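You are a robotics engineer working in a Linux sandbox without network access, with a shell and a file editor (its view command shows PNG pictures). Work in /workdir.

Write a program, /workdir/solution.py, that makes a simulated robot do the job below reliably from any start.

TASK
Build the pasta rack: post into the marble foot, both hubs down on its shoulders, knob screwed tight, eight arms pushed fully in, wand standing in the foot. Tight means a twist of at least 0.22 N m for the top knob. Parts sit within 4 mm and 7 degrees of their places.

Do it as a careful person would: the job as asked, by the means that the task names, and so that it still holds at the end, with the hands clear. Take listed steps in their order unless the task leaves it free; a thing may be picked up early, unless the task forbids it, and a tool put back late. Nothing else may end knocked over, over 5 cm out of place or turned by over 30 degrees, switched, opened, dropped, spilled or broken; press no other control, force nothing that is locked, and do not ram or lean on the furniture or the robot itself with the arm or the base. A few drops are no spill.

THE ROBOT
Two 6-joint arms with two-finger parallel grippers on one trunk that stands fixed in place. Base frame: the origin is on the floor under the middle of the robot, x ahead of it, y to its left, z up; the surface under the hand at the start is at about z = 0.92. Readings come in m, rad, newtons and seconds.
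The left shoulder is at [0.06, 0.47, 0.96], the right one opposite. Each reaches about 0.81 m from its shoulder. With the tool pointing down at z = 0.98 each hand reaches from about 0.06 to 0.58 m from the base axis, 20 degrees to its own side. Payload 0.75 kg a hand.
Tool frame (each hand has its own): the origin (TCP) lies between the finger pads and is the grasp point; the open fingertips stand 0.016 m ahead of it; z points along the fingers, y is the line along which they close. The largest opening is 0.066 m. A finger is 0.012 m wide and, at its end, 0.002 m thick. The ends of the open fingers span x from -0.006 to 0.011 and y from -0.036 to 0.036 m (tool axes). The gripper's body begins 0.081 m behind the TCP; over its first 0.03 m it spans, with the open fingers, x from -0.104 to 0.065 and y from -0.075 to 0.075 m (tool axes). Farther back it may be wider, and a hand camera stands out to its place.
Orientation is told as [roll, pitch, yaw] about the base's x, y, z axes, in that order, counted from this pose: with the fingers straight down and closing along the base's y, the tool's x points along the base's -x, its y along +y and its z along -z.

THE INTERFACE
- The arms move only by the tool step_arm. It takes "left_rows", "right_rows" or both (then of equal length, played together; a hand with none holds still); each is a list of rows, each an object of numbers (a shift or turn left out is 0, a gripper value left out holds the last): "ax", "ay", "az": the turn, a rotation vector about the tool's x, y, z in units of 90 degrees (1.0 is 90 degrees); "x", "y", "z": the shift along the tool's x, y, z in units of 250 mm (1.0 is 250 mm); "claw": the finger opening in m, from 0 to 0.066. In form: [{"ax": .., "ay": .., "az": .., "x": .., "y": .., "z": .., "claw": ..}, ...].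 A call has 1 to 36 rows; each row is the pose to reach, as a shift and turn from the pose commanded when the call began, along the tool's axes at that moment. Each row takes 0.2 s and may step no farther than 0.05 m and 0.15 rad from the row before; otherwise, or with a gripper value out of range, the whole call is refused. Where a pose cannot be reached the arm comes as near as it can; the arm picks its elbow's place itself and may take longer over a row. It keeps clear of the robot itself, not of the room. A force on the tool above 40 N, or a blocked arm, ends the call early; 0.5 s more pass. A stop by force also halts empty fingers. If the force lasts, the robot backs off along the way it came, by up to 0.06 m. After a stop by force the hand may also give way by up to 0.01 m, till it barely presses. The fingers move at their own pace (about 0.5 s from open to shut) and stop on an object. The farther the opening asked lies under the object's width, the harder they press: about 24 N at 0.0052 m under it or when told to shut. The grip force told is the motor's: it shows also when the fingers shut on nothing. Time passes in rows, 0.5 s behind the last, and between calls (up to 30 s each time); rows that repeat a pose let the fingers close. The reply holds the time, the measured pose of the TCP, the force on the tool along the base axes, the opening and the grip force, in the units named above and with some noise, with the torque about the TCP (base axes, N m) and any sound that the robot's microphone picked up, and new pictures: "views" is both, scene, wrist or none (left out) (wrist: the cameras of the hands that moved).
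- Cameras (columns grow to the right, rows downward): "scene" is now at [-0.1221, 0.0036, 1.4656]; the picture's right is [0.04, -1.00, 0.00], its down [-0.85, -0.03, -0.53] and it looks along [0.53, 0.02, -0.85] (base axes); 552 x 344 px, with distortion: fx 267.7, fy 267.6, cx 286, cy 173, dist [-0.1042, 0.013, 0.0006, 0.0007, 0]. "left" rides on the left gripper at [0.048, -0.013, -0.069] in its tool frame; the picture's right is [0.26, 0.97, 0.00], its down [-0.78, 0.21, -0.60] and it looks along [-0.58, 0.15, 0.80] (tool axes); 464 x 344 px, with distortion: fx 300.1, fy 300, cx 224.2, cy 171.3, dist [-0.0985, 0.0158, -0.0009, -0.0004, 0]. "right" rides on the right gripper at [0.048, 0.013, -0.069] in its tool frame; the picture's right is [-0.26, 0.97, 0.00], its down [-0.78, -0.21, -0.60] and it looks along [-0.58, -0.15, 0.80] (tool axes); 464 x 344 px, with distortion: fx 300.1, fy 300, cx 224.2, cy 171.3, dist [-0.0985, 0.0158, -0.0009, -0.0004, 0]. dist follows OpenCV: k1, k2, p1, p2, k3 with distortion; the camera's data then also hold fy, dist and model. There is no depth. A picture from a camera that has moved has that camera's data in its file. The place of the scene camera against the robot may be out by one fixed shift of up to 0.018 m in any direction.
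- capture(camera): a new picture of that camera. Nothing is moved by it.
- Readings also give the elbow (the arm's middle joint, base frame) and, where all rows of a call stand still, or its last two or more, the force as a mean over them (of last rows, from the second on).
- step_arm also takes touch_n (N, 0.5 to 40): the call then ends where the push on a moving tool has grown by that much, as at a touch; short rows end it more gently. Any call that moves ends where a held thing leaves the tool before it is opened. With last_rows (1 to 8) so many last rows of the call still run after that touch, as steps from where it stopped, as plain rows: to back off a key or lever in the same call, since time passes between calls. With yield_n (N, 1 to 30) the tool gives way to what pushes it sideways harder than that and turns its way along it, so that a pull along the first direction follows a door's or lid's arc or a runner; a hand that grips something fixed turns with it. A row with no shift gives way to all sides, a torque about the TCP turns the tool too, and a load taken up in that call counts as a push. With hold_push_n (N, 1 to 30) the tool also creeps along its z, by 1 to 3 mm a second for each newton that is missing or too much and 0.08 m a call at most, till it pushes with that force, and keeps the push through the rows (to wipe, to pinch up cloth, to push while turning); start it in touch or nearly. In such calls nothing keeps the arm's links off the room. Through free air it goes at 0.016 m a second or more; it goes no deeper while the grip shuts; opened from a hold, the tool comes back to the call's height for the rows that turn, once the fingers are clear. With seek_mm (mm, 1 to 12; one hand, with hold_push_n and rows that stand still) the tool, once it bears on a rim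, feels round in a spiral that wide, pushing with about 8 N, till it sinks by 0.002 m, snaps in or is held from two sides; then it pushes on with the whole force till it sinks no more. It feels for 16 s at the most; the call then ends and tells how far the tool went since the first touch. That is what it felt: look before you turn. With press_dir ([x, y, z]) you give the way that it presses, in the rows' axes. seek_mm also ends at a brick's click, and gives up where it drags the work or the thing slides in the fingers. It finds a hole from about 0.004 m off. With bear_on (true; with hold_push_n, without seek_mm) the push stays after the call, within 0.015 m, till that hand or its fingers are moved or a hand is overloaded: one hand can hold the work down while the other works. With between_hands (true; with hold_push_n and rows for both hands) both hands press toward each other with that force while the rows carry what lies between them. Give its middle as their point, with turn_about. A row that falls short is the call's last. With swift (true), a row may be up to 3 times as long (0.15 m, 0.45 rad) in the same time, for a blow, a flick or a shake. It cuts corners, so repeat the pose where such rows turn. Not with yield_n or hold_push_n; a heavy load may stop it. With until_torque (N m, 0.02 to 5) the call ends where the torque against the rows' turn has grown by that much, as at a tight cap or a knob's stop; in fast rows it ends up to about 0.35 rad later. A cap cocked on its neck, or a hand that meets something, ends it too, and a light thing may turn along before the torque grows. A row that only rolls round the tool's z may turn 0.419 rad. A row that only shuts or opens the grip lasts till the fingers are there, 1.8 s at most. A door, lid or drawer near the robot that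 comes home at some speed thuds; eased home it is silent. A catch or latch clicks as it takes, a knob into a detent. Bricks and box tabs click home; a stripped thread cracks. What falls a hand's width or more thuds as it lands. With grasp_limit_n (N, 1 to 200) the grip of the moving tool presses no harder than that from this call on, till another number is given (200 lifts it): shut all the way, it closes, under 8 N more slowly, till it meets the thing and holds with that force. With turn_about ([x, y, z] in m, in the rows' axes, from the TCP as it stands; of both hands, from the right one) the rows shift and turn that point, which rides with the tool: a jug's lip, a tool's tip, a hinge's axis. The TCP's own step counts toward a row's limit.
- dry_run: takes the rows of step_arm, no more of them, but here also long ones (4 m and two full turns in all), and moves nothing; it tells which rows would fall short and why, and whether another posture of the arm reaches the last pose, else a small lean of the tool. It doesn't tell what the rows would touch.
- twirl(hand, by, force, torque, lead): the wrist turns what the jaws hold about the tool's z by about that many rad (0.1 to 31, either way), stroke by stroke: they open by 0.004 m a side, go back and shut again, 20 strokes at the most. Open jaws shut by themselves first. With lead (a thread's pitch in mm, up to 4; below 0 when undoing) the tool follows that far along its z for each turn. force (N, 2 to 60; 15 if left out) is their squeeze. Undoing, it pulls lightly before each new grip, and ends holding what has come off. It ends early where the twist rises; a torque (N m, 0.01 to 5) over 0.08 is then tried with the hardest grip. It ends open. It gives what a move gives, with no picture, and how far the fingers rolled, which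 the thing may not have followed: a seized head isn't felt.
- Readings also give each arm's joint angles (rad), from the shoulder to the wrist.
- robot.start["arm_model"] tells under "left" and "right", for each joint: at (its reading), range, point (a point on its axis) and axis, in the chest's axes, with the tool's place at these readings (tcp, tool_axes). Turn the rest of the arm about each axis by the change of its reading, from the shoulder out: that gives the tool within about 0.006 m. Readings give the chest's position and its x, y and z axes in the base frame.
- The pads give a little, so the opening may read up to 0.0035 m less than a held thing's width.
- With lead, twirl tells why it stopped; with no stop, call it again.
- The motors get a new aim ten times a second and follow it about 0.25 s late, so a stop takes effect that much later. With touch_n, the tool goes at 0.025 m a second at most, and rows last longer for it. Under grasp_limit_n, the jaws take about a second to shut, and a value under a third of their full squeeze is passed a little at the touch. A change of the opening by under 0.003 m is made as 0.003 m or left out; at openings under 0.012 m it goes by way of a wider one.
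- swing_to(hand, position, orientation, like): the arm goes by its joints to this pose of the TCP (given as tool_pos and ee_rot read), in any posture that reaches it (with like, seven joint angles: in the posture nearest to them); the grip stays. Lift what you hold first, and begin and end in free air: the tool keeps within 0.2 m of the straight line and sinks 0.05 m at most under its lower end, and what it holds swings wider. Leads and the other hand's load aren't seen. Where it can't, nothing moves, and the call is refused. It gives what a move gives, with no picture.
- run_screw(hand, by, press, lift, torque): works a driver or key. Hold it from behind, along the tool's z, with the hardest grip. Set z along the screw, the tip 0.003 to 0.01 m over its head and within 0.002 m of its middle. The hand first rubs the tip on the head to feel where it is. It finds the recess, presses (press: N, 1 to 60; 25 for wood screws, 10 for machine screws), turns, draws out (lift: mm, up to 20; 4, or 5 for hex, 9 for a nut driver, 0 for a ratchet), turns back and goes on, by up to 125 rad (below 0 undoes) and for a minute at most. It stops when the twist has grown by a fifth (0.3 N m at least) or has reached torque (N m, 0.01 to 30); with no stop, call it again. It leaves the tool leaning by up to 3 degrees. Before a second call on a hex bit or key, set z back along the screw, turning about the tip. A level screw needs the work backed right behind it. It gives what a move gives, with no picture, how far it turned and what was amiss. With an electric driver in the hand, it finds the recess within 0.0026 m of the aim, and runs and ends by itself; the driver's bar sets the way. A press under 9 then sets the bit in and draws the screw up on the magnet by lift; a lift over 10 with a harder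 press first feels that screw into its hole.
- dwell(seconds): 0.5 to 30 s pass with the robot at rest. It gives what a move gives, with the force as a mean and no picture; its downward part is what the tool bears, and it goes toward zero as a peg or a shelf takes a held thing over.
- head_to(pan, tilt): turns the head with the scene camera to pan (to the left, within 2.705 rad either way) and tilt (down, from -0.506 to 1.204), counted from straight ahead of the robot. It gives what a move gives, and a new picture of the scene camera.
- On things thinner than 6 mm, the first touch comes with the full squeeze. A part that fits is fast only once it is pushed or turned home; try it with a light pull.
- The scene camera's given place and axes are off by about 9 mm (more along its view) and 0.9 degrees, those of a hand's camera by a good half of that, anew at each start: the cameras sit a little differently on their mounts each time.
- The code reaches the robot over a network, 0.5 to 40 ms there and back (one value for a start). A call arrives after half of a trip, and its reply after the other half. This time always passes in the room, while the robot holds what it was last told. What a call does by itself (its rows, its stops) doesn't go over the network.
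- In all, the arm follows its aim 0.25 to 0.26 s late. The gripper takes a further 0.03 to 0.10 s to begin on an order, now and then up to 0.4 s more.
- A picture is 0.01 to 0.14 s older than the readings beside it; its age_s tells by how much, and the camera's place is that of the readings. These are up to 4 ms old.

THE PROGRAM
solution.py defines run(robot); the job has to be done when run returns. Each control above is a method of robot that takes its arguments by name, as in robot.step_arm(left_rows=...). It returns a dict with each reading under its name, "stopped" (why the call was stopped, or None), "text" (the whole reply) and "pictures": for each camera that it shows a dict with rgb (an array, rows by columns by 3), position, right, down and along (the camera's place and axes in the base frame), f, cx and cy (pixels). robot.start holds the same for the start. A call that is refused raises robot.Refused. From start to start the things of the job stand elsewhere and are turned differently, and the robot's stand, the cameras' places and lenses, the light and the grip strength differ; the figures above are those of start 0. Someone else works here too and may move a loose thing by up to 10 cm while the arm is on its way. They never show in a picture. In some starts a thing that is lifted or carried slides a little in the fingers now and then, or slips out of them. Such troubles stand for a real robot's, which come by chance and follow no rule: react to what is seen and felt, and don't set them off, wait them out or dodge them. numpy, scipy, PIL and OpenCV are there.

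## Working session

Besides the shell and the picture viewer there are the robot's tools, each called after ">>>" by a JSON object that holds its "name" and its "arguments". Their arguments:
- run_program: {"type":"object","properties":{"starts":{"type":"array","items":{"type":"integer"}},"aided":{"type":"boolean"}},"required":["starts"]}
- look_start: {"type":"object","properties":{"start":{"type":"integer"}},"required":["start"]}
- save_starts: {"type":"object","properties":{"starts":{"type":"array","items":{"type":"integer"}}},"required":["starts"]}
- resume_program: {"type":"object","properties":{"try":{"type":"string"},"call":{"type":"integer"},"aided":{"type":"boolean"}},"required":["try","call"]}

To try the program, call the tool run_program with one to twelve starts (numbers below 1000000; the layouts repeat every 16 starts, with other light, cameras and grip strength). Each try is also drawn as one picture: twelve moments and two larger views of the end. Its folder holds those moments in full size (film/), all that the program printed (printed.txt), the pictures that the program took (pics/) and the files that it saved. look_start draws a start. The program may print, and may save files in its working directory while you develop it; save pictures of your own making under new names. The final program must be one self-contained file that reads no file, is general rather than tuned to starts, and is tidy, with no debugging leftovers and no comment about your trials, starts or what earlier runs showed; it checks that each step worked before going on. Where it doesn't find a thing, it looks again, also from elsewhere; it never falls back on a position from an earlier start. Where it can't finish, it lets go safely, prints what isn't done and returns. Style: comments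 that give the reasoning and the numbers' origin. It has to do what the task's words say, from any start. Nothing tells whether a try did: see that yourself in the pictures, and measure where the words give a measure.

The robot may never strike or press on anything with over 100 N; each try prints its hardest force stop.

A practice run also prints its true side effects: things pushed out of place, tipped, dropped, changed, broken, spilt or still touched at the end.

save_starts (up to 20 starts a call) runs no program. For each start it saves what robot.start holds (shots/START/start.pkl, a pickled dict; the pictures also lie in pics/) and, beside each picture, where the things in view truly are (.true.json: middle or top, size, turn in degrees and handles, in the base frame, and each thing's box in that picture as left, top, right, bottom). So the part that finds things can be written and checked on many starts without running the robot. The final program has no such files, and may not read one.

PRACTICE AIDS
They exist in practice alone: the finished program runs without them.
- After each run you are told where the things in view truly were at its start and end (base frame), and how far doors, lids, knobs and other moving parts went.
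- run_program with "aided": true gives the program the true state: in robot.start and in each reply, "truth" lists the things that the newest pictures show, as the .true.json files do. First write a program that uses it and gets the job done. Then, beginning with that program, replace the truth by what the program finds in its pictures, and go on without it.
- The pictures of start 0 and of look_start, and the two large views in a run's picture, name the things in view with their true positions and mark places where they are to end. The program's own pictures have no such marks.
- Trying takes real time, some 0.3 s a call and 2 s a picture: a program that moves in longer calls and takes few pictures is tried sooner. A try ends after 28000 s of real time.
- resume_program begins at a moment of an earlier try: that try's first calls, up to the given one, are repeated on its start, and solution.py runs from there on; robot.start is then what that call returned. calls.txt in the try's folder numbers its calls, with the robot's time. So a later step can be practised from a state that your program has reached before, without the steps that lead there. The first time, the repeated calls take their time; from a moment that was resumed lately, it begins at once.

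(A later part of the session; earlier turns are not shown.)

```bash
cd /workdir && cat tmp/inj2.py && cat build.py && grep -n -i "knob" runs/036_start98/trace.txt | head -60
```

```text
def inject(R,J,plan):
    """plan: {part: 'drop'|'slide'}; happens once, somewhere on a way with that part in hand."""
    H=J.hands; M=H.motion; of=M.follow; rnd=np.random.default_rng(int(abs(R.start['right_joint angles'][0])*1e6)+R.n)
    ot=M.travel; state={'on':False}
    def travel(arm,way,**k):
        state['on']=True
        try: return ot(arm,way,**k)
        finally: state['on']=False
    def follow(arm,path,**k):
        held=H.held(arm)
        if state['on'] and held and held[0] in plan and len(path)>3:
            part=held[0]; kind=plan.pop(part); cut=int(rnd.integers(1,len(path)))
            of(arm,path[:cut],learn=0); rows=arm.name+'_rows'
            log(R,f'INJECT {kind} {part.name} at {np.round(part.centre(),3)}')
            if kind=='drop':
                R.step_arm(**{rows:[dict(claw=min(arm.width+0.016,0.066))]*4+[dict(claw=0.0)]*4}); M.take(R.dwell(seconds=1))
                raise Stuck('injected drop')
            R.step_arm(**{rows:[dict(claw=0.0)]*2},grasp_limit_n=1.5); M.take(R.step_arm(**{rows:[dict(claw=0.0)]*3},grasp_limit_n=200))
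            return of(arm,path[cut:],**k)
        return of(arm,path,**k)
    M.travel,M.follow=travel,follow
def main(R,J):
    K=J.kit; rnd=np.random.default_rng(int(sum(abs(x) for x in R.start['right_tool_pos']+R.start['left_tool_pos'])*1e4)+int(R.start['pictures']['scene']['f']*1000))
    plan={}
    big=[K.post,K.pale,K.dark,K.knob][rnd.integers(4)]
    if rnd.random()<0.7: plan[big]='drop' if rnd.random()<0.7 else 'slide'
    st=rnd.permutation(9)[:3]; sticks=K.rods+[K.wand]
    plan[sticks[st[0]]]='slide'; plan[sticks[st[1]]]='drop'
    log(R,'PLAN '+str({p.name:k for p,k in plan.items()}))
    todo=[rnd.choice([-1,1])*rnd.uniform(0.02,0.09)]; oc=Hands.close_in
    def close_in(s,part,choice):
        if part is K.post and part.parent is None and todo:
            grip=inverse(choice.placed)@choice.tool; z=grip[2,3]; d=float(np.clip(z+todo.pop(),0.036,0.21)-z)
            s.motion.glide(choice.arm,part.pose()@pose(d*UP)@grip@BACK); part.anchor=part.anchor@pose(d*UP); log(R,f'INJECT shift {d*1e3:.0f}')
        return oc(s,part,choice)
    Hands.close_in=close_in
    trace(R,Part,'flatten',lambda p: f'{p.name} {np.round(p.centre(),3).tolist()} {np.round(p.pose()[2,:3],2).tolist()}'+vs_truth(R,p),False)
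    inject(R,J,plan); J.build(); J.finish()
def run(robot):
    dev_run(robot,main=main)
"""python3 build.py [dev_main]  -> solution.py (dev: imports the library, runs tmp/<dev_main>.py)"""
import sys,glob
src='\n\n'.join(open(f).read().rstrip('\n')+'\n' for f in sorted(glob.glob('/workdir/src/*.py')))
open('/workdir/tmp/lib.py','w').write(src)
if len(sys.argv)>1:
    if sys.argv[1]=='final': open('/workdir/solution.py','w').write(src)
    else: open('/workdir/solution.py','w').write(src+'\n\n'+open('/workdir/tmp/dev.py').read()+'\n\n'+open(f'/workdir/tmp/{sys.argv[1]}.py').read())
7:   8    10s    9c find scene knob False -> True [0.39 0.45 0.94] z[ 0. -0.  1.] | knob off [-8 -1  0]
267: 381   713s   88c fit knob @post:6
268: 381   713s   89c     take knob <left w32 g6 s2.8>
269: 386   724s   90c       look left [knob] 9 -> [knob] 
270: 386   724s   90c            fingers:0.87/66/0 knob:0.74/62/2 knob*3:0.74/62/1 knob*9:0.74/62/1 | knob off [-1 -3  0]
271: 392   731s   90c       close_in knob <left w32 g6 s2.8> -> <left w32 g6 s2.8> 
272: 393   733s   90c       grasp knob <left w32 g6 s2.8> -> None w30.0 f24
273: 394   734s   90c     put_down knob [..]
274: 400   764s  100c     take knob <left w32 g12 s2.9>
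275: 404   769s  101c       look left [knob] 9 -> [knob] 
276: 404   769s  101c            fingers:0.90/66/0 knob:0.75/45/1 knob*3:0.75/45/0 knob*9:0.75/45/0 | knob off [-5 -3  0]
277: 409   775s  101c       close_in knob <left w32 g12 s2.9> -> <left w32 g12 s2.9> 
278: 410   777s  101c       grasp knob <left w32 g12 s2.9> -> None w30.0 f24
279: 411   778s  101c   fetch knob @post:6 -> <left w30 g0 s2.7> 
281: 415   792s  102c       look right [knob post] 3 -> [knob post] 
282: 415   792s  102c            fingers:0.92/66/0 knob:0.73/45/1 knob*3:0.73/45/1 post:0.89/44/1 | knob off [-5 -5  1] | post off [-6 -5  1]
283: 417   796s  103c       look right [knob post] 3 -> [knob post] 
284: 417   796s  103c            fingers:0.89/66/0 knob:0.65/40/0 knob*3:0.61/50/0 post:0.66/19/1 post*3:0.67/26/2 | knob off [-6 -5  1] | post off [-6 -5  1]
285: 417   796s  103c     watch right knob post [ 0.42 -0.04  1.27] 0.9m -> [post knob] 0.78
289: 422   802s  103c       look right [knob post] 3 -> [knob post] 
290: 422   802s  103c            fingers:0.89/66/0 knob:0.71/40/2 knob*3:0.79/48/2 post:0.72/41/1 post*3:0.75/51/2 K1(post) | knob off [-6 -6  1] | post off [-6 -5  1]
291: 424   808s  104c       look right [knob post] 3 -> [knob post] 
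292: 424   808s  104c            fingers:0.81/66/0 knob:0.77/34/1 post:0.78/12/1 | knob off [-5 -5  1] | post off [-6 -5  1]
293: 424   808s  105c     watch right knob post [ 0.42 -0.04  1.26] 0.7m -> [post knob] 0.72
296: 439   822s  105c       look right [post knob] -> [post knob] 
297: 439   822s  105c            fingers:0.86/66/0 post:0.72/13/2 post*3:0.72/23/1 knob:0.68/35/1 knob*3:0.71/35/0 | post off [-6 -5  1] | knob off [-6 -5  1]
302: 444   826s  105c       look right [post knob] -> [post knob] 
303: 444   826s  105c            fingers:0.86/66/0 post:0.72/13/1 post*3:0.74/13/0 knob:0.72/35/1 knob*3:0.71/35/0 | post off [-6 -4  1] | knob off [-5 -4  1]
306: 449   835s  106c       look right [knob post] 3 -> [knob post] 
307: 449   835s  106c            fingers:0.87/66/0 knob:0.73/44/2 knob*3:0.72/46/0 post:0.63/16/0 post*3:0.75/14/0 | knob off [-6 -5  1] | post off [-7 -5  1]
308: 449   835s  106c     watch right knob post [ 0.42 -0.04  1.27] 0.7m -> [post knob] 1.31
309: 449   835s  106c   sits knob -> True [ 0.1  0.3  0.4  0.4 -0.2 -0. ]
311: 452   846s  107c     look right [knob] 9 -> [knob] 
312: 452   846s  107c          fingers:0.89/66/1 knob:0.70/44/3 knob*3:0.74/44/2 knob*9:0.74/44/1 | knob off [-6 -5  1]
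314: 493   896s  107c     stroke !! the fingers shut to 3 mm, not on the knob
315: 493   896s  107c   tighten !! the fingers shut to 3 mm, not on the knob
316: 493   896s  107c fit !! the fingers shut to 3 mm, not on the knob
317: 493   896s  107c PRINT Setback: the fingers shut to 3 mm, not on the knob.
319: 496   900s  107c fit knob @post:-21
320: 499   905s  108c       look right [knob post] 3 -> [post] 
321: 499   905s  108c            fingers:0.89/66/0 knob:0.31/44/1 knob*3:0.38/42/4 post:0.73/18/0 post*3:0.81/15/0 | knob off [-229  163  332] | post off [-7 -4  1]
322: 501   909s  108c       look right [knob post] 9 -> [post] 
323: 501   909s  108c            fingers:0.90/66/0 knob:0.27/62/3 knob*3:0.24/62/0 knob*9:0.40/56/6 post:0.94/28/0 | knob off [-229  163  332] | post off [-7 -4  1]
324: 503   911s  109c       look right [knob post] 9 -> [post] 
325: 503   911s  109c            fingers:0.86/66/0 knob:0.23/59/1 knob*3:0.31/62/4 knob*9:0.49/56/9 post:0.93/38/4 | knob off [-229  163  332] | post off [-7 -4  1]
326: 505   915s  110c       look right [knob post] 9 -> [post] 
327: 505   915s  110c            fingers:0.86/66/0 knob:0.32/64/3 knob*3:0.38/61/5 knob*9:0.38/63/3 post:0.89/33/4 | knob off [-229  163  332] | post off [-7 -4  1]
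328: 507   919s  111c       look right [knob post] 9 -> [post] 
329: 507   919s  111c            fingers:0.94/66/0 knob:0.23/58/1 knob*3:0.28/58/1 knob*9:0.44/53/12 post:0.90/17/1 | knob off [-229  163  332] | post off [-6 -4  1]
330: 507   919s  111c     watch right knob post [ 0.42 -0.04  1.27] 0.7m -> [post] 2.82
331: 509   922s  111c       look right [knob post] 3 -> [post] 
332: 509   922s  111c            fingers:0.86/66/0 knob:0.21/63/1 knob*3:0.30/58/3 post:0.81/48/1 | knob off [-229  163  334] | post off [-6 -4  1]
333: 511   925s  112c       look right [knob post] 9 -> [post] 
334: 511   925s  112c            fingers:0.89/66/0 knob:0.25/62/5 knob*3:0.45/48/19 knob*9:0.46/60/7 post:0.94/40/2 | knob off [-229  163  334] | post off [-6 -4  1]
335: 513   927s  113c       look right [knob post] 9 -> [post] 
336: 513   927s  113c            fingers:0.90/66/0 knob:0.26/60/2 knob*3:0.33/63/6 knob*9:0.34/53/7 post:0.92/40/1 | knob off [-229  163  334] | post off [-6 -4  1]
337: 515   930s  114c       look right [knob post] 9 -> [post] 
338: 515   930s  114c            fingers:0.90/66/0 knob:0.25/64/8 knob*3:0.30/60/4 knob*9:0.36/52/6 post:0.95/14/1 | knob off [-229  163  334] | post off [-6 -4  1]
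339: 517   935s  114c       look right [knob post] 9 -> [post] 
340: 517   935s  114c            fingers:0.86/66/0 knob:0.27/53/1 knob*3:0.32/62/11 knob*9:0.35/48/3 post:0.90/40/0 | knob off [-229  163  334] | post off [-6 -4  1]
```

```bash
cd /workdir && cat src/k_screwing.py && sed -n 275,320p runs/036_start98/trace.txt && sed -n 420,497p runs/036_start98/calls.txt | cut -c1-260
```

```text
# ---------------------------------------------------------------------------------------------
# Screwing the knob on. No hand reaches over the post's top, so it is turned from the side, in
# strokes: the hand swings round the post, opens and swings back.
# ---------------------------------------------------------------------------------------------

class Screwing:
    STEP = 4 * DEG
    PITCH = 1 * MM
    # The task asks for 0.22 N m. The twist is read to some 0.05 N m; the pads slip at about 0.35.
    ASKED, TIGHT = 0.22, 0.35
    GRIPS = grips(32, 48, [((0, 0, 27), 4, slanted(a), (0, 1, 0), 0) for a in (50, 60, 70, 80)])

    def __init__(self, hands):
        self.hands, self.motion, self.knob = hands, hands.motion, hands.kit.knob
        self.height = min(self.knob.offset()[2], 0)
        arcs = [(arm, grip, *self.arc(arm, grip)) for arm in hands.arms for grip in self.GRIPS.poses]
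        self.arm, self.grip, self.angles, self.postures = max(arcs, key=lambda arc: len(arc[2]) * (1 + hands.whim * hands.random.normal()))
        if len(self.angles) < 6:
            raise Stuck('neither hand can swing round the knob')

    def axis(self):
        return self.knob.seat.parent.pose() @ self.knob.seat.local

    def tool(self, angles, press=0.0):
        return self.axis() @ pose((self.height - press) * UP) @ turn('z', angles) @ self.grip

    def arc(self, arm, grip):
        """The longest clockwise swing with this grip: the angles, and the postures along it."""
        angles = -np.arange(0, 2 * np.pi, self.STEP)
        space = self.hands.space(arm, self.GRIPS.opening, (), without=[self.knob], alone=True)
        tools = self.axis() @ turn('z', angles) @ grip
        q = np.array([arm.solve(shifted(tools, height * UP)) for height in (-(THREAD + 2) * MM, 2 * MM)])
        fine = (arm.ease(q) > 0.08).all(0)
        fine[fine] = space.gaps(q[0][fine], fine=3) > 0.012
        best = [], []
        for first, wrist in zip(*np.nonzero(fine & (arm.ease(arm.solve(tools @ BACK)) > 0))):
            order = (first + np.arange(30)) % len(angles)
            steady = fine[order, wrist] & (abs(np.diff(q[0, order, wrist], axis=0, prepend=q[0, order[:1], wrist])).max(1) < 0.25)
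            count = np.append(steady, False).argmin()
            if count > len(best[0]):
                best = angles[first] - self.STEP * np.arange(count), q[0, order[:count], wrist]
        return best

    def swing(self, angles, press=0.0, **options):
        path = [self.arm.q]
        for T in self.tool(angles, press):
            path.append(self.hands.posture(self.arm, T, path[-1]))
        self.motion.follow(self.arm, path[1:], **options)

    def swing_back(self, index):
        self.swing(np.append(self.angles[index:0:-2], self.angles[0]), hold=1)
        self.motion.settle(self.arm, self.tool(self.angles[0]), 1.2 * MM, tries=3)

    def idle_twists(self):
        """What the joints' friction makes the twist read at each angle, with the fingers open."""
        twists = [0.0]
        for k in range(1, len(self.angles)):
            self.swing(self.angles[k:k + 1], learn=0)
            twists.append(self.arm.moment[2])
        self.swing_back(len(self.angles) - 1)
        return twists

    def stroke(self, idle):
        """Gives the most twist that was felt, and the angle at which the knob held firm (or None)."""
        arm, index, twists = self.arm, 0, [0.0]
        self.motion.fingers(arm, 0.0, 4)
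        width, firm = arm.width, False
        if abs(width + 1.5 * MM - self.GRIPS.width) > 3 * MM:
            raise Stuck(f'the fingers shut to {width / MM:.0f} mm, not on the knob')
        while index < len(self.angles) - 1 and not firm:
            ahead = self.angles[index + 1:][:4 if twists[-1] < 0.15 else 1]
            self.swing(ahead, 1.5 * MM, learn=0)
            index += len(ahead)
            twists.append(arm.moment[2] - idle[index])
            # A knob that holds against the pads rolls out between them, so the grip narrows.
            firm = twists[-1] > self.TIGHT or arm.width < width - 1.5 * MM
        self.motion.fingers(arm, self.GRIPS.opening)
        self.height = max(self.height - self.PITCH * index * self.STEP / (2 * np.pi), -THREAD * MM)
        self.knob.lodge(self.knob.seat, self.height, 2 * MM)
        self.swing_back(index)
        return max(twists), index * self.STEP if firm else None

    def tighten(self):
        """Turn till the knob holds firm in two strokes running, the second time at once."""
        hands, arm = self.hands, self.arm
        hands.make_room(arm, self.postures, self.GRIPS.opening)
        hands.go(arm, hands.posture(arm, self.tool(self.angles[0]) @ BACK, self.postures[0]), self.GRIPS.opening)
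        hands.sighted(arm, self.knob)
        arm.opening = self.GRIPS.opening
        self.motion.glide(arm, self.tool(self.angles[0]))
        self.swing_back(0)
        idle, felt = self.idle_twists(), []
        for _ in range(int(1.5 * THREAD * MM / self.PITCH * 2 * np.pi / np.ptp(self.angles)) + 4):
            twist, firm = self.stroke(idle)
            felt = felt + [twist] if firm else []
            if len(felt) > 1 and firm < 45 * DEG and max(felt) > self.ASKED + 0.05:
                hands.let_go(arm)
                return max(felt)
        hands.let_go(arm)
        raise Stuck('the knob does not come tight')
 404   769s  101c       look left [knob] 9 -> [knob] 
 404   769s  101c            fingers:0.90/66/0 knob:0.75/45/1 knob*3:0.75/45/0 knob*9:0.75/45/0 | knob off [-5 -3  0]
 409   775s  101c       close_in knob <left w32 g12 s2.9> -> <left w32 g12 s2.9> 
 410   777s  101c       grasp knob <left w32 g12 s2.9> -> None w30.0 f24
 411   778s  101c   fetch knob @post:6 -> <left w30 g0 s2.7> 
 411   778s  101c   stage 
 415   792s  102c       look right [knob post] 3 -> [knob post] 
 415   792s  102c            fingers:0.92/66/0 knob:0.73/45/1 knob*3:0.73/45/1 post:0.89/44/1 | knob off [-5 -5  1] | post off [-6 -5  1]
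 417   796s  103c       look right [knob post] 3 -> [knob post] 
 417   796s  103c            fingers:0.89/66/0 knob:0.65/40/0 knob*3:0.61/50/0 post:0.66/19/1 post*3:0.67/26/2 | knob off [-6 -5  1] | post off [-6 -5  1]
 417   796s  103c     watch right knob post [ 0.42 -0.04  1.27] 0.9m -> [post knob] 0.78
 417   796s  103c   stage -> None err [-2.6  0.6 26.2 -0.7  0.2  0.2] F[-5.  6. -4.]
 417   796s  103c   enter 7.0m
 420   800s  103c     creep 12.0m 10.0m -> True err [ 0.4  0.5 12.3  0.1 -0.  -0.1] F[ 10. -15.  10.]
 422   802s  103c       look right [knob post] 3 -> [knob post] 
 422   802s  103c            fingers:0.89/66/0 knob:0.71/40/2 knob*3:0.79/48/2 post:0.72/41/1 post*3:0.75/51/2 K1(post) | knob off [-6 -6  1] | post off [-6 -5  1]
 424   808s  104c       look right [knob post] 3 -> [knob post] 
 424   808s  104c            fingers:0.81/66/0 knob:0.77/34/1 post:0.78/12/1 | knob off [-5 -5  1] | post off [-6 -5  1]
 424   808s  105c     watch right knob post [ 0.42 -0.04  1.26] 0.7m -> [post knob] 0.72
 432   816s  105c     line_up 10.0m -> None err [ 1.4 -0.8  9.3 -0.3 -0.1 -0.3] F[  6. -10.   6.]
 438   822s  105c     creep 0 2.5m -> True err [ 0.  -0.6  0.2  0.  -0.  -0. ] F[ 10. -13.  11.]
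 439   822s  105c       look right [post knob] -> [post knob] 
 439   822s  105c            fingers:0.86/66/0 post:0.72/13/2 post*3:0.72/23/1 knob:0.68/35/1 knob*3:0.71/35/0 | post off [-6 -5  1] | knob off [-6 -5  1]
 439   822s  105c     height_in_picture  -> -0.0m err [ 0.  -0.6  0.2  0.  -0.  -0. ] F[ 10. -13.  11.]
 439   822s  105c   enter -> None err [ 0.  -0.6  0.2  0.  -0.  -0. ] F[ 10. -13.  11.]
 439   822s  105c   push_home 
 442   825s  105c     creep 0 5.0m -> True err [ 0.   0.4  2.   0.3 -0.1 -0. ] F[ -8.  11. -10.]
 444   826s  105c       look right [post knob] -> [post knob] 
 444   826s  105c            fingers:0.86/66/0 post:0.72/13/1 post*3:0.74/13/0 knob:0.72/35/1 knob*3:0.71/35/0 | post off [-6 -4  1] | knob off [-5 -4  1]
 444   826s  105c     height_in_picture  -> 0.1m err [-1.  -1.4  0.3  0.4 -0.3  0. ] F[ 10. -13.  11.]
 445   827s  105c   push_home -> None err [-0.1  1.   2.7  0.7 -0.6 -0.1] F[ -8.  11. -11.]
 449   835s  106c       look right [knob post] 3 -> [knob post] 
 449   835s  106c            fingers:0.87/66/0 knob:0.73/44/2 knob*3:0.72/46/0 post:0.63/16/0 post*3:0.75/14/0 | knob off [-6 -5  1] | post off [-7 -5  1]
 449   835s  106c     watch right knob post [ 0.42 -0.04  1.27] 0.7m -> [post knob] 1.31
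 449   835s  106c   sits knob -> True [ 0.1  0.3  0.4  0.4 -0.2 -0. ]
 449   835s  106c   tighten 
 452   846s  107c     look right [knob] 9 -> [knob] 
 452   846s  107c          fingers:0.89/66/1 knob:0.70/44/3 knob*3:0.74/44/2 knob*9:0.74/44/1 | knob off [-6 -5  1]
 492   894s  107c     stroke [..] -> [40.0m None] n25 right
 493   896s  107c     stroke !! the fingers shut to 3 mm, not on the knob
 493   896s  107c   tighten !! the fingers shut to 3 mm, not on the knob
 493   896s  107c fit !! the fingers shut to 3 mm, not on the knob
 493   896s  107c PRINT Setback: the fingers shut to 3 mm, not on the knob.
 496   900s  107c backed off right gap 1
 496   900s  107c fit knob @post:-21
 499   905s  108c       look right [knob post] 3 -> [post] 
420 799.7 s step_arm
421 802.0 s step_arm
422 802.0 s capture
423 808.2 s step_arm
424 808.2 s capture
425 809.7 s step_arm
426 810.6 s step_arm
427 811.5 s step_arm
428 812.4 s step_arm
429 813.4 s step_arm
430 814.3 s step_arm
431 815.2 s step_arm
432 816.1 s step_arm
433 817.0 s step_arm
434 817.9 s step_arm
435 818.8 s step_arm
436 819.8 s step_arm
437 820.7 s step_arm
438 821.6 s step_arm
439 821.6 s capture
440 822.8 s step_arm
441 823.7 s step_arm
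442 824.6 s step_arm
443 826.0 s step_arm
444 826.0 s capture
445 827.2 s step_arm
446 829.8 s step_arm
447 831.7 s step_arm
448 834.6 s step_arm
449 834.6 s capture
450 841.6 s step_arm
451 846.3 s step_arm
452 846.3 s capture
453 848.2 s step_arm
454 849.1 s step_arm
455 850.0 s step_arm
456 850.9 s step_arm
457 851.8 s step_arm
458 852.5 s step_arm
459 853.2 s step_arm
460 853.9 s step_arm
461 854.9 s step_arm
462 855.6 s step_arm
463 856.3 s step_arm
464 857.0 s step_arm
465 858.0 s step_arm
466 858.7 s step_arm
467 859.6 s step_arm
468 860.5 s step_arm
469 861.2 s step_arm
470 861.9 s step_arm
471 862.8 s step_arm
472 863.5 s step_arm
473 864.4 s step_arm
474 865.2 s step_arm
475 865.9 s step_arm
476 866.6 s step_arm
477 867.3 s step_arm
478 868.1 s step_arm
479 868.8 s step_arm
480 874.5 s step_arm
481 875.4 s step_arm
482 876.3 s step_arm
483 877.2 s step_arm
484 878.7 s step_arm
485 880.2 s step_arm
486 881.6 s step_arm
487 883.1 s step_arm
488 884.6 s step_arm
489 885.9 s step_arm
490 887.3 s step_arm
491 888.7 s step_arm
492 894.4 s step_arm
493 896.3 s step_arm
494 897.4 s step_arm
495 898.9 s step_arm
496 900.5 s step_arm
497 901.4 s step_arm
```

```bash
cd /workdir && cat src/j_fitting.py && cat src/l_job.py
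```

```text
# ---------------------------------------------------------------------------------------------
# Putting a held part in its seat.
# ---------------------------------------------------------------------------------------------

class Fitting:
    def __init__(self, hands, part, seat, choice):
        self.hands, self.motion, self.part, self.seat, self.choice = hands, hands.motion, part, seat, choice
        self.arm, self.eye = choice.arm, hands.other(choice.arm)
        # Which way round it goes in.
        self.like = part.alike[norm(twist_between(self.base() @ part.alike, choice.tool @ part.local())[:, 3:]).argmin()]

    def base(self):
        return self.seat.parent.pose() @ self.seat.local

    def tool(self, height):
        """The tool's pose with the part this far out of its seat."""
        return self.base() @ pose(height * UP) @ self.like @ inverse(self.part.local())

    def error(self):
        """The part's pose against its seat, as a twist about the end that goes in first."""
        mouth = pose(self.seat.mouth)
        return twist_between(self.base() @ mouth, self.part.pose() @ inverse(self.like) @ mouth)

    def height(self):
        return self.error()[2]

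    def tip(self):
        return carry(self.part.local() @ inverse(self.like), self.seat.mouth)

    def insert(self, gates):
        """Take the part through these of its seat's gates, push it home and let go."""
        try:
            for gate in gates:
                self.enter(gate)
            if not gates:
                self.watch(0.65 * MM)
            self.push_home()
        except Stuck:
            # Half way into its last hole it stays put; and if it has slipped out of the fingers, it may
            # well have dropped in. The next look will tell how it sits. Else it is drawn out again.
            if self.hands.holds(self.arm) and self.height_in_picture() > self.seat.gates[-1] / 2:
                self.motion.glide(self.arm, self.tool(self.seat.gates[0] + 0.02), 0.005, learn=0)
                raise
        self.part.lodge(self.seat, 0, 2 * MM)
        self.hands.kept_free = []
        self.hands.let_go(self.arm)

    def stage(self):
        """Bring the part before its seat, and keep the rest of its way free of the other arm."""
        hands, arm, part = self.hands, self.arm, self.part
        passing = np.array([self.choice.q] + [hands.posture(arm, self.choice.tool @ T, self.choice.q) for T in (np.eye(4), BACK)])
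        hands.make_room(arm, passing)
        hands.go(arm, self.choice.q)
        hands.check_held(arm, part)
        hands.glance()
        hands.kept_free = [arm_boxes(arm, q, arm.opening) for q in passing] + [boxes_of(part.shape, self.base())]
        part.loosen(3)      # it may have slid in the fingers on the way
        self.watch(0.9 * MM)

    def watch(self, enough):
        things, point = (self.part, self.seat.parent), carry(self.base(), self.seat.mouth + self.height() * UP)
        seen = self.hands.watch(self.eye, *things, point, enough)
        self.hands.check_held(self.arm, self.part)
        for thing in things:
            if thing not in seen:
                raise Lost(thing)
        if norm(twist_between(self.choice.tool, self.tool(0))[3:]) > 7 * DEG:
            raise Stuck(f'the {self.part.name} has turned in the fingers')

    def enter(self, gate):
        """Get the part well past the rim of a hole. Where it catches, back off and look anew."""
        inside = max(gate - 8 * MM, 0)
        for _ in range(4):
            if self.height() < gate + 5 * MM or self.creep(gate + 5 * MM, 0.01):
                if norm(self.error()[:2]) > 1.2 * MM:
                    self.line_up(gate + 4 * MM)
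                self.watch(0.65 * MM)
                self.line_up(gate + 3 * MM)
                if self.creep(inside, 2.5 * MM) and self.height_in_picture() < gate - 4 * MM:
                    return
            self.line_up(self.height() + 8 * MM)
            self.part.loosen(1)
            self.seat.parent.loosen(1)
        raise Stuck(f'the {self.part.name} does not go in')

    def line_up(self, height):
        for count in range(8):
            error = self.error()
            if norm(error[:2]) < (0.4 + 0.03 * count) * MM and norm(error[3:]) < 0.8 * DEG and abs(error[2] - height) < 1.5 * MM:
                return
            self.motion.glide(self.arm, self.tool(height), hold=1)

    def creep(self, goal, step):
        """Go down to a height in steps, mending the line on the way. Gives whether it got there."""
        height = self.height()
        while height > goal:
            height = max(height - step, goal)
            for _ in range(3):
                self.motion.glide(self.arm, self.tool(height), 0.004, hold=1, learn=0.3)
                if norm(self.error()[:2]) < 0.9 * MM:
                    break
            # In free air the soft arm trails its aim by under 3 mm.
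            if self.height() > height + 4.5 * MM:
                return False
        return True

    def height_in_picture(self):
        """The post leans by 2.5 degrees at a touch, which the arm cannot feel, and stands up again
        when let go. So a picture has to tell how far in the part is; it is then forgotten."""
        eyes, things = self.hands.eyes, [self.seat.parent, self.part]
        take_back = eyes.remember()
        self.hands.kit.post.loosen(2 * (self.hands.kit.post.seat is not None))
        self.part.loosen(0.5)
        eyes.look(self.eye, things)
        height = self.height()
        take_back()
        return height

    def push_home(self):
        """The arm is a spring of 0.75 N/mm, so aiming past the seat pushes with up to 9 N. At a
        rod, the post's lean takes up 9 mm of that, and the foot would tip at 5 N."""
        self.creep(0, 5 * MM if self.height() < 0.02 else 0.01)
        height = np.inf
        for past in (4, 8, 12):
            self.motion.glide(self.arm, self.tool(-past * MM), 0.003, hold=1, learn=0)
            height, before = self.height_in_picture(), height
            if height < 1.5 * MM or height > before - 0.5 * MM:
                break
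        # Ease off, but not quite: the arm may overshoot by 2 mm and would draw the part out again.
        self.motion.glide(self.arm, self.tool(max(height, 0) - 2.5 * MM), 0.003, learn=0)
        if height > 4 * MM:
            raise Stuck(f'the {self.part.name} jams on its way in')
# ---------------------------------------------------------------------------------------------
# The job. What is to do next is read off the parts' state, so a setback only undoes its own step.
# ---------------------------------------------------------------------------------------------

class Job:
    TRIES = 12      # for each step; a rod is set straight half as often at the most

    def __init__(self, robot):
        self.hands = Hands(robot)
        self.kit, self.eyes, self.motion, self.arms = self.hands.kit, self.hands.eyes, self.hands.motion, self.hands.arms
        self.calibrated, self.failures, self.straightened = set(), Counter(), Counter()
        # A ValueError comes of numbers that make no sense, such as a pose out of reach.
        self.troubles = (Stuck, robot.Refused, ValueError)

    def todo(self):
        """The parts that aren't home yet, each with its seat, in the task's order."""
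        kit = self.kit
        # The rods lie on the right, and a hand has to get at them from above: so the ones nearest
        # to the rack are taken first, and the holes on that side are filled last. A rod that has
        # fallen may lie across others and goes before them, unless it gives trouble.
        holes = [hole for hole in kit.holes if not any(rod.seat is hole for rod in kit.rods)]
        if kit.dark.seat:
            holes.sort(key=lambda hole: -(hole.parent.pose() @ hole.local)[:3, 2] @ (0.7, 0.7, 0))
        rods = sorted((rod for rod in kit.rods if not rod.home),
                      key=lambda rod: (not rod.seat, rod.parent not in self.arms, self.failures[rod] // 3, rod.parent is kit.rest))
        pairs = [(part, kit.seats[part]) for part in (kit.post, kit.pale, kit.dark, kit.knob)]
        pairs += [(rod, rod.seat or holes.pop(0)) for rod in rods] + [(kit.wand, kit.seats[kit.wand])]
        return [(part, seat) for part, seat in pairs if not part.home]

    def build(self):
        setbacks = Counter()
        while max(setbacks.values(), default=0) < self.TRIES:
            step, part = len(self.todo()), None
            self.hands.whim = min(0.15 * setbacks[step], 0.5)
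            try:
                self.loosen_up()
                if setbacks[step] == self.TRIES // 2:
                    self.unload()       # a new grip changes every posture that follows
                self.get_ready()
                if not step:
                    return self.inspect()
                part, seat = self.todo()[0]
                self.fit(part, seat)
            except self.troubles as trouble:
                print(f'Setback: {trouble}.')
                setbacks[step] += 1
                self.failures[part] += 1
                if isinstance(trouble, Lost):
                    self.doubt(trouble.thing)

    # ----- getting ready, from any state that a setback may have left -----

    def loosen_up(self):
        """Notice what has slipped out, and take the fingers off what they aren't to hold."""
        hands = self.hands
        hands.kept_free = []
        for arm in self.arms:
            for part in hands.held(arm):
                if not hands.holds(arm):
                    part.drop()
            if not hands.held(arm):
                self.motion.fingers(arm, max(arm.claw, arm.opening))
                hands.back_off(arm, 0.012)

    def unload(self):
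        for part in self.kit.parts:
            if part.parent in self.arms:
                self.hands.put_down(part)

    def get_ready(self):
        hands = self.hands
        if not self.eyes.head.known:
            # Pan 0 and tilt 0.72 show all of the table that the arms reach.
            self.motion.take(hands.robot.head_to(pan=0.0, tilt=0.72))
            self.eyes.place_head(self.motion.reply['pictures']['scene'])
        for arm in self.arms:
            if arm not in self.calibrated:
                self.search([self.kit.foot])
                self.calibrate(arm)
        # The loose parts are up to 38 mm high; none is left when the wand is to be watched from low down.
        hands.headroom = 0.042 if len(self.todo()) > 1 else 0.0
        for part in self.kit.parts:
            if part.sought and part.parent in self.arms:
                part.sought = False
                hands.examine(part)
        self.search(self.kit.parts)

    def doubt(self, thing):
        """A thing wasn't seen. One that belongs to the rack has only shifted; another is searched for."""
        if thing.seat or (thing is self.kit.foot and self.kit.post.seat):
            for member in thing.joined():
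                member.loosen(3)
        else:
            thing.sought = True

    def search(self, needed):
        """Find those of these parts that are missing, first with the head's camera, then with the hands'."""
        if not any(part.missing for part in needed):
            return
        self.go_home()
        strays = [part for part in needed if part.sought and part.known and part.grips]
        view = self.eyes.capture(self.eyes.head)
        self.scan(view, [part for part in self.kit.parts if part not in strays])
        # From that far it can't be told how a stray part lies, only where the hands should look first.
        take_back = self.eyes.remember()
        hints = [part.centre() for part in strays if find(self.eyes, view, part, stray=True)]
        take_back()
        views = self.hand_views(hints + [part.centre() for part in strays] + hints)
        while any(part.missing for part in needed) and (view := next(views, None)):
            self.scan(view, [part for part in self.kit.parts if part not in strays])
            take_back = self.eyes.remember()
            found = next((part for part in strays if part.sought and find(self.eyes, view, part, stray=True)), None)
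            if found and self.hands.survey(view.eye, found):
                found.flatten()
            elif found:
                take_back()
        # One that was missed in its seat, but lies nowhere else, is looked for there again.
        for part in strays:
            part.sought &= not part.seat
        if any(part.missing for part in needed):
            raise Stuck('not found: ' + ', '.join(part.name for part in needed if part.missing))

    def scan(self, view, parts):
        """Search one view for those of these parts that are sought."""
        for part in parts:
            if part.sought and find(self.eyes, view, part):
                for rod in self.kit.rods[::-1]:
                    if rod.parent is part:
                        self.eyes.measure(view, rod)

    def hand_views(self, first):
        """Views from above of these points, and then of all the table."""
        hands = self.hands
        grid = [(x, way * y, TABLE) for x, y in ((0.35, 0.1), (0.5, 0.1), (0.35, 0.35), (0.52, 0.35), (0.35, 0.55)) for way in (-1, 1)]
        for point in np.array(first + grid):
            arm = self.arm_at(point)
            postures = self.high_viewpoints(arm, point)
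            if len(postures):
                steepness = -(arm.pose(postures) @ arm.lens())[:, 2, 2]
                hands.go_to_look(arm, postures[(steepness + 0.1 * hands.random.normal(size=len(postures))).argmax()])
                yield self.eyes.capture(arm)

    def arm_at(self, point):
        return self.arms[int(point[1] < 0)]

    def high_viewpoints(self, arm, point):
        """An arm that isn't calibrated yet may be 30 mm off, so these keep well clear."""
        postures = self.hands.viewpoints(arm, point, (0.26, 0.32), 200)
        return postures[self.hands.space(arm, WIDE_OPEN).gaps(postures) > 0.035] if len(postures) else postures

    def calibrate(self, arm):
        """Learn an arm's errors by looking at the foot, and at parts on its own side, in five
        unlike postures. If the foot isn't met, a wrong fit has come before: all is taken back."""
        hands, foot = self.hands, self.kit.foot
        near = sorted((part for part in self.kit.parts if not part.missing and part.stuff),
                      key=lambda part: norm(part.centre() - arm.shoulder[:3, 3]))
        take_back, past = self.eyes.remember(), [arm.q]
        for target in (foot, foot, near[min(2, len(near) - 1)], foot, near[0]):
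            postures = self.high_viewpoints(arm, target.centre())
            if not len(postures):
                continue
            unlike = np.argsort(np.min([abs(postures - q) @ SWEEP for q in past], 0))
            hands.go(arm, postures[unlike[int(0.7 * len(unlike)) * (len(past) > 1)]], WIDE_OPEN)
            past.append(arm.q)
            if not self.eyes.look(arm, [target], 0) and target is foot:
                take_back()
                raise Lost(foot)
        hands.go(arm, HOME, shoo=False)
        self.calibrated.add(arm)

    # ----- the steps -----

    def fit(self, part, seat):
        if part.seat is None:
            fitting = Fitting(self.hands, part, seat, self.hands.fetch(part, seat))
            fitting.stage()
            fitting.insert(seat.gates)
        if not self.sits(part):
            self.push_again(part)
            if not self.sits(part):
                raise Stuck(f'the {part.name} stands proud of its seat')
        if part is self.kit.knob:
            self.tighten()
        part.home = True

    def tighten(self):
        kit = self.kit
        twist = Screwing(self.hands).tighten()
        # The twist turns post and hubs as far as their square holes let them, and maybe the foot.
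        for turned in (kit.foot, kit.post, kit.pale, kit.dark):
            turned.loosen(3)
        kit.knob.lodge(kit.knob.seat, -THREAD * MM, 2 * MM)
        if not self.sits(kit.knob, -THREAD * MM):
            raise Stuck('the knob is firm, but not down on the hub')
        print(f'The knob held against {twist:.2f} N m.')

    def push_again(self, part):
        """Grip a part that stands proud of its seat, and push it on."""
        seat, choice = part.seat, max(self.hands.picks(part, level=False), key=lambda choice: choice.score, default=None)
        if not choice:
            raise Stuck(f'neither hand can get at the {part.name}')
        self.hands.take(part, choice)
        fitting = Fitting(self.hands, part, seat, choice._replace(tool=seat.parent.pose() @ seat.local @ inverse(part.local())))
        fitting.insert([gate for gate in seat.gates if gate < fitting.height() + 3 * MM])

    def sits(self, part, height=0.0):
        """Look whether a part is down to this height in its seat, well within the task's 4 mm and 7
        degrees. A look may take something behind the part for its end, so it takes two to say no."""
        hands, seat, near = self.hands, part.seat, self.arm_at(part.centre())
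        low, half = min(part.offset()[2], height), seat.gates[0] / 2
        noes = []
        for eye, where, doubt in ((near, low, 2 * MM), (near, low + 2 * MM, 3 * MM), (hands.other(near), half, half)):
            part.lodge(seat, where, doubt)
            shown = part in hands.watch(eye, part, seat.parent, part.centre(), 0.7 * MM, anew=where > low)
            if shown and hands.belief.cov[part.slot, part.slot][2, 2] < (1.5 * MM) ** 2:
                if part.offset()[2] < height + 2.5 * MM and norm(part.offset()[3:5]) < 6 * DEG:
                    return True
                noes.append(part.offset()[2])
                if len(noes) == 2:
                    return False
        part.lodge(seat, max(noes, default=low), 2 * MM)
        if not noes:
            part.sought = True
            raise Stuck(f'the {part.name} does not show in its seat')
        return False

    def inspect(self):
        """Each push has jolted the rods that were in before, so see that all are still in place."""
        touched = True
        while touched:
            touched, crooked = False, []
            for rod in sorted(self.kit.rods, key=lambda rod: heading(rod.pose()[:3, 2])):
                if not self.sits(rod):
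                    raise Stuck(f'the {rod.name} has come out a little')
                rod.home = True
                if self.is_crooked(rod):
                    crooked.append(rod)
                    self.straightened[rod] += 1
                    touched |= self.straightened[rod] <= self.TRIES // 2 and self.straighten(rod)
        for rod in crooked:
            print(f'The {rod.name} is in its hole, but could not be set quite straight.')

    def is_crooked(self, rod):
        """A rod has 3.3 degrees of play in its hole and hangs down by that, which puts its middle 3.3 mm
        low, and lower still if it isn't fully in. Of the task's 4 mm that leaves 2.2 mm to the side or
        1.5 mm outward; 0.6 mm of each is kept for the cameras' error. Near that, look more closely."""
        def share():
            _, side, out = rod.offset()[:3] / MM
            return np.hypot(side / 1.6, max(out - 0.9, 0) / 0.9)    # one that is fully in shows as 0.9 mm out
        if 0.7 < share() < 1.5:
            self.hands.watch(self.arm_at(rod.centre()), rod, rod.parent, rod.centre(), 0.5 * MM, anew=True)
        return share() > 1

    def straighten(self, rod):
        """Pinch a seated rod lightly, swing it straight and slide it home; gives whether a hand gets there. It is
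        kept within its play all along, so that the rack isn't rocked and the other rods stay as they are."""
        hands, placed, choices = self.hands, rod.pose(), []
        lift = 2.5 * MM * UP        # it hangs at the lower end of its play
        for arm in self.arms:
            space = hands.space(arm, PINCHES.opening, (), touched=[rod], alone=True)
            tools = shifted(placed @ spins(48)[:, None] @ PINCHES.poses, lift)
            choices += hands.choices(arm, PINCHES, tools, lambda T: [(T @ BACK, space), (T, space)]).values()
        choice = max(choices, key=lambda choice: choice.score, default=None)
        if not choice:
            return False
        hands.approach(rod, choice)
        choice = hands.close_in(rod, choice._replace(placed=placed))
        try:
            self.motion.fingers(choice.arm, 6.5 * MM, 4)        # 3.5 mm under its width, for half the full squeeze
            pinched = hands.between_pads(rod, choice._replace(placed=shifted(choice.placed, lift)))
            # The hand may stop a little short, so the way in is made longer by a third.
            straight = twisted(rod.parent.pose() @ rod.seat.local, rod.offset() * [1, 0, -1 / 3, 0, 1, 0])
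            self.motion.settle(choice.arm, shifted(straight, lift) @ inverse(pinched), 0.7 * MM, tries=4)
        finally:
            rod.parent.loosen(1)
            hands.let_go(choice.arm)
        return True

    def go_home(self):
        for arm in self.arms:
            self.hands.go(arm, HOME, None if self.hands.held(arm) else WIDE_OPEN)

    def finish(self):
        """Put down what is still held, get the hands clear, and tell what isn't done."""
        for step in (self.loosen_up, self.unload, self.go_home):
            for _ in range(3):
                try:
                    step()
                    break
                except self.troubles as trouble:
                    print(f'Setback: {trouble}.')
        for part, _ in self.todo():
            print(f'Not done: the {part.name}.')


def run(robot):
    job = Job(robot)
    job.build()
    job.finish()
```

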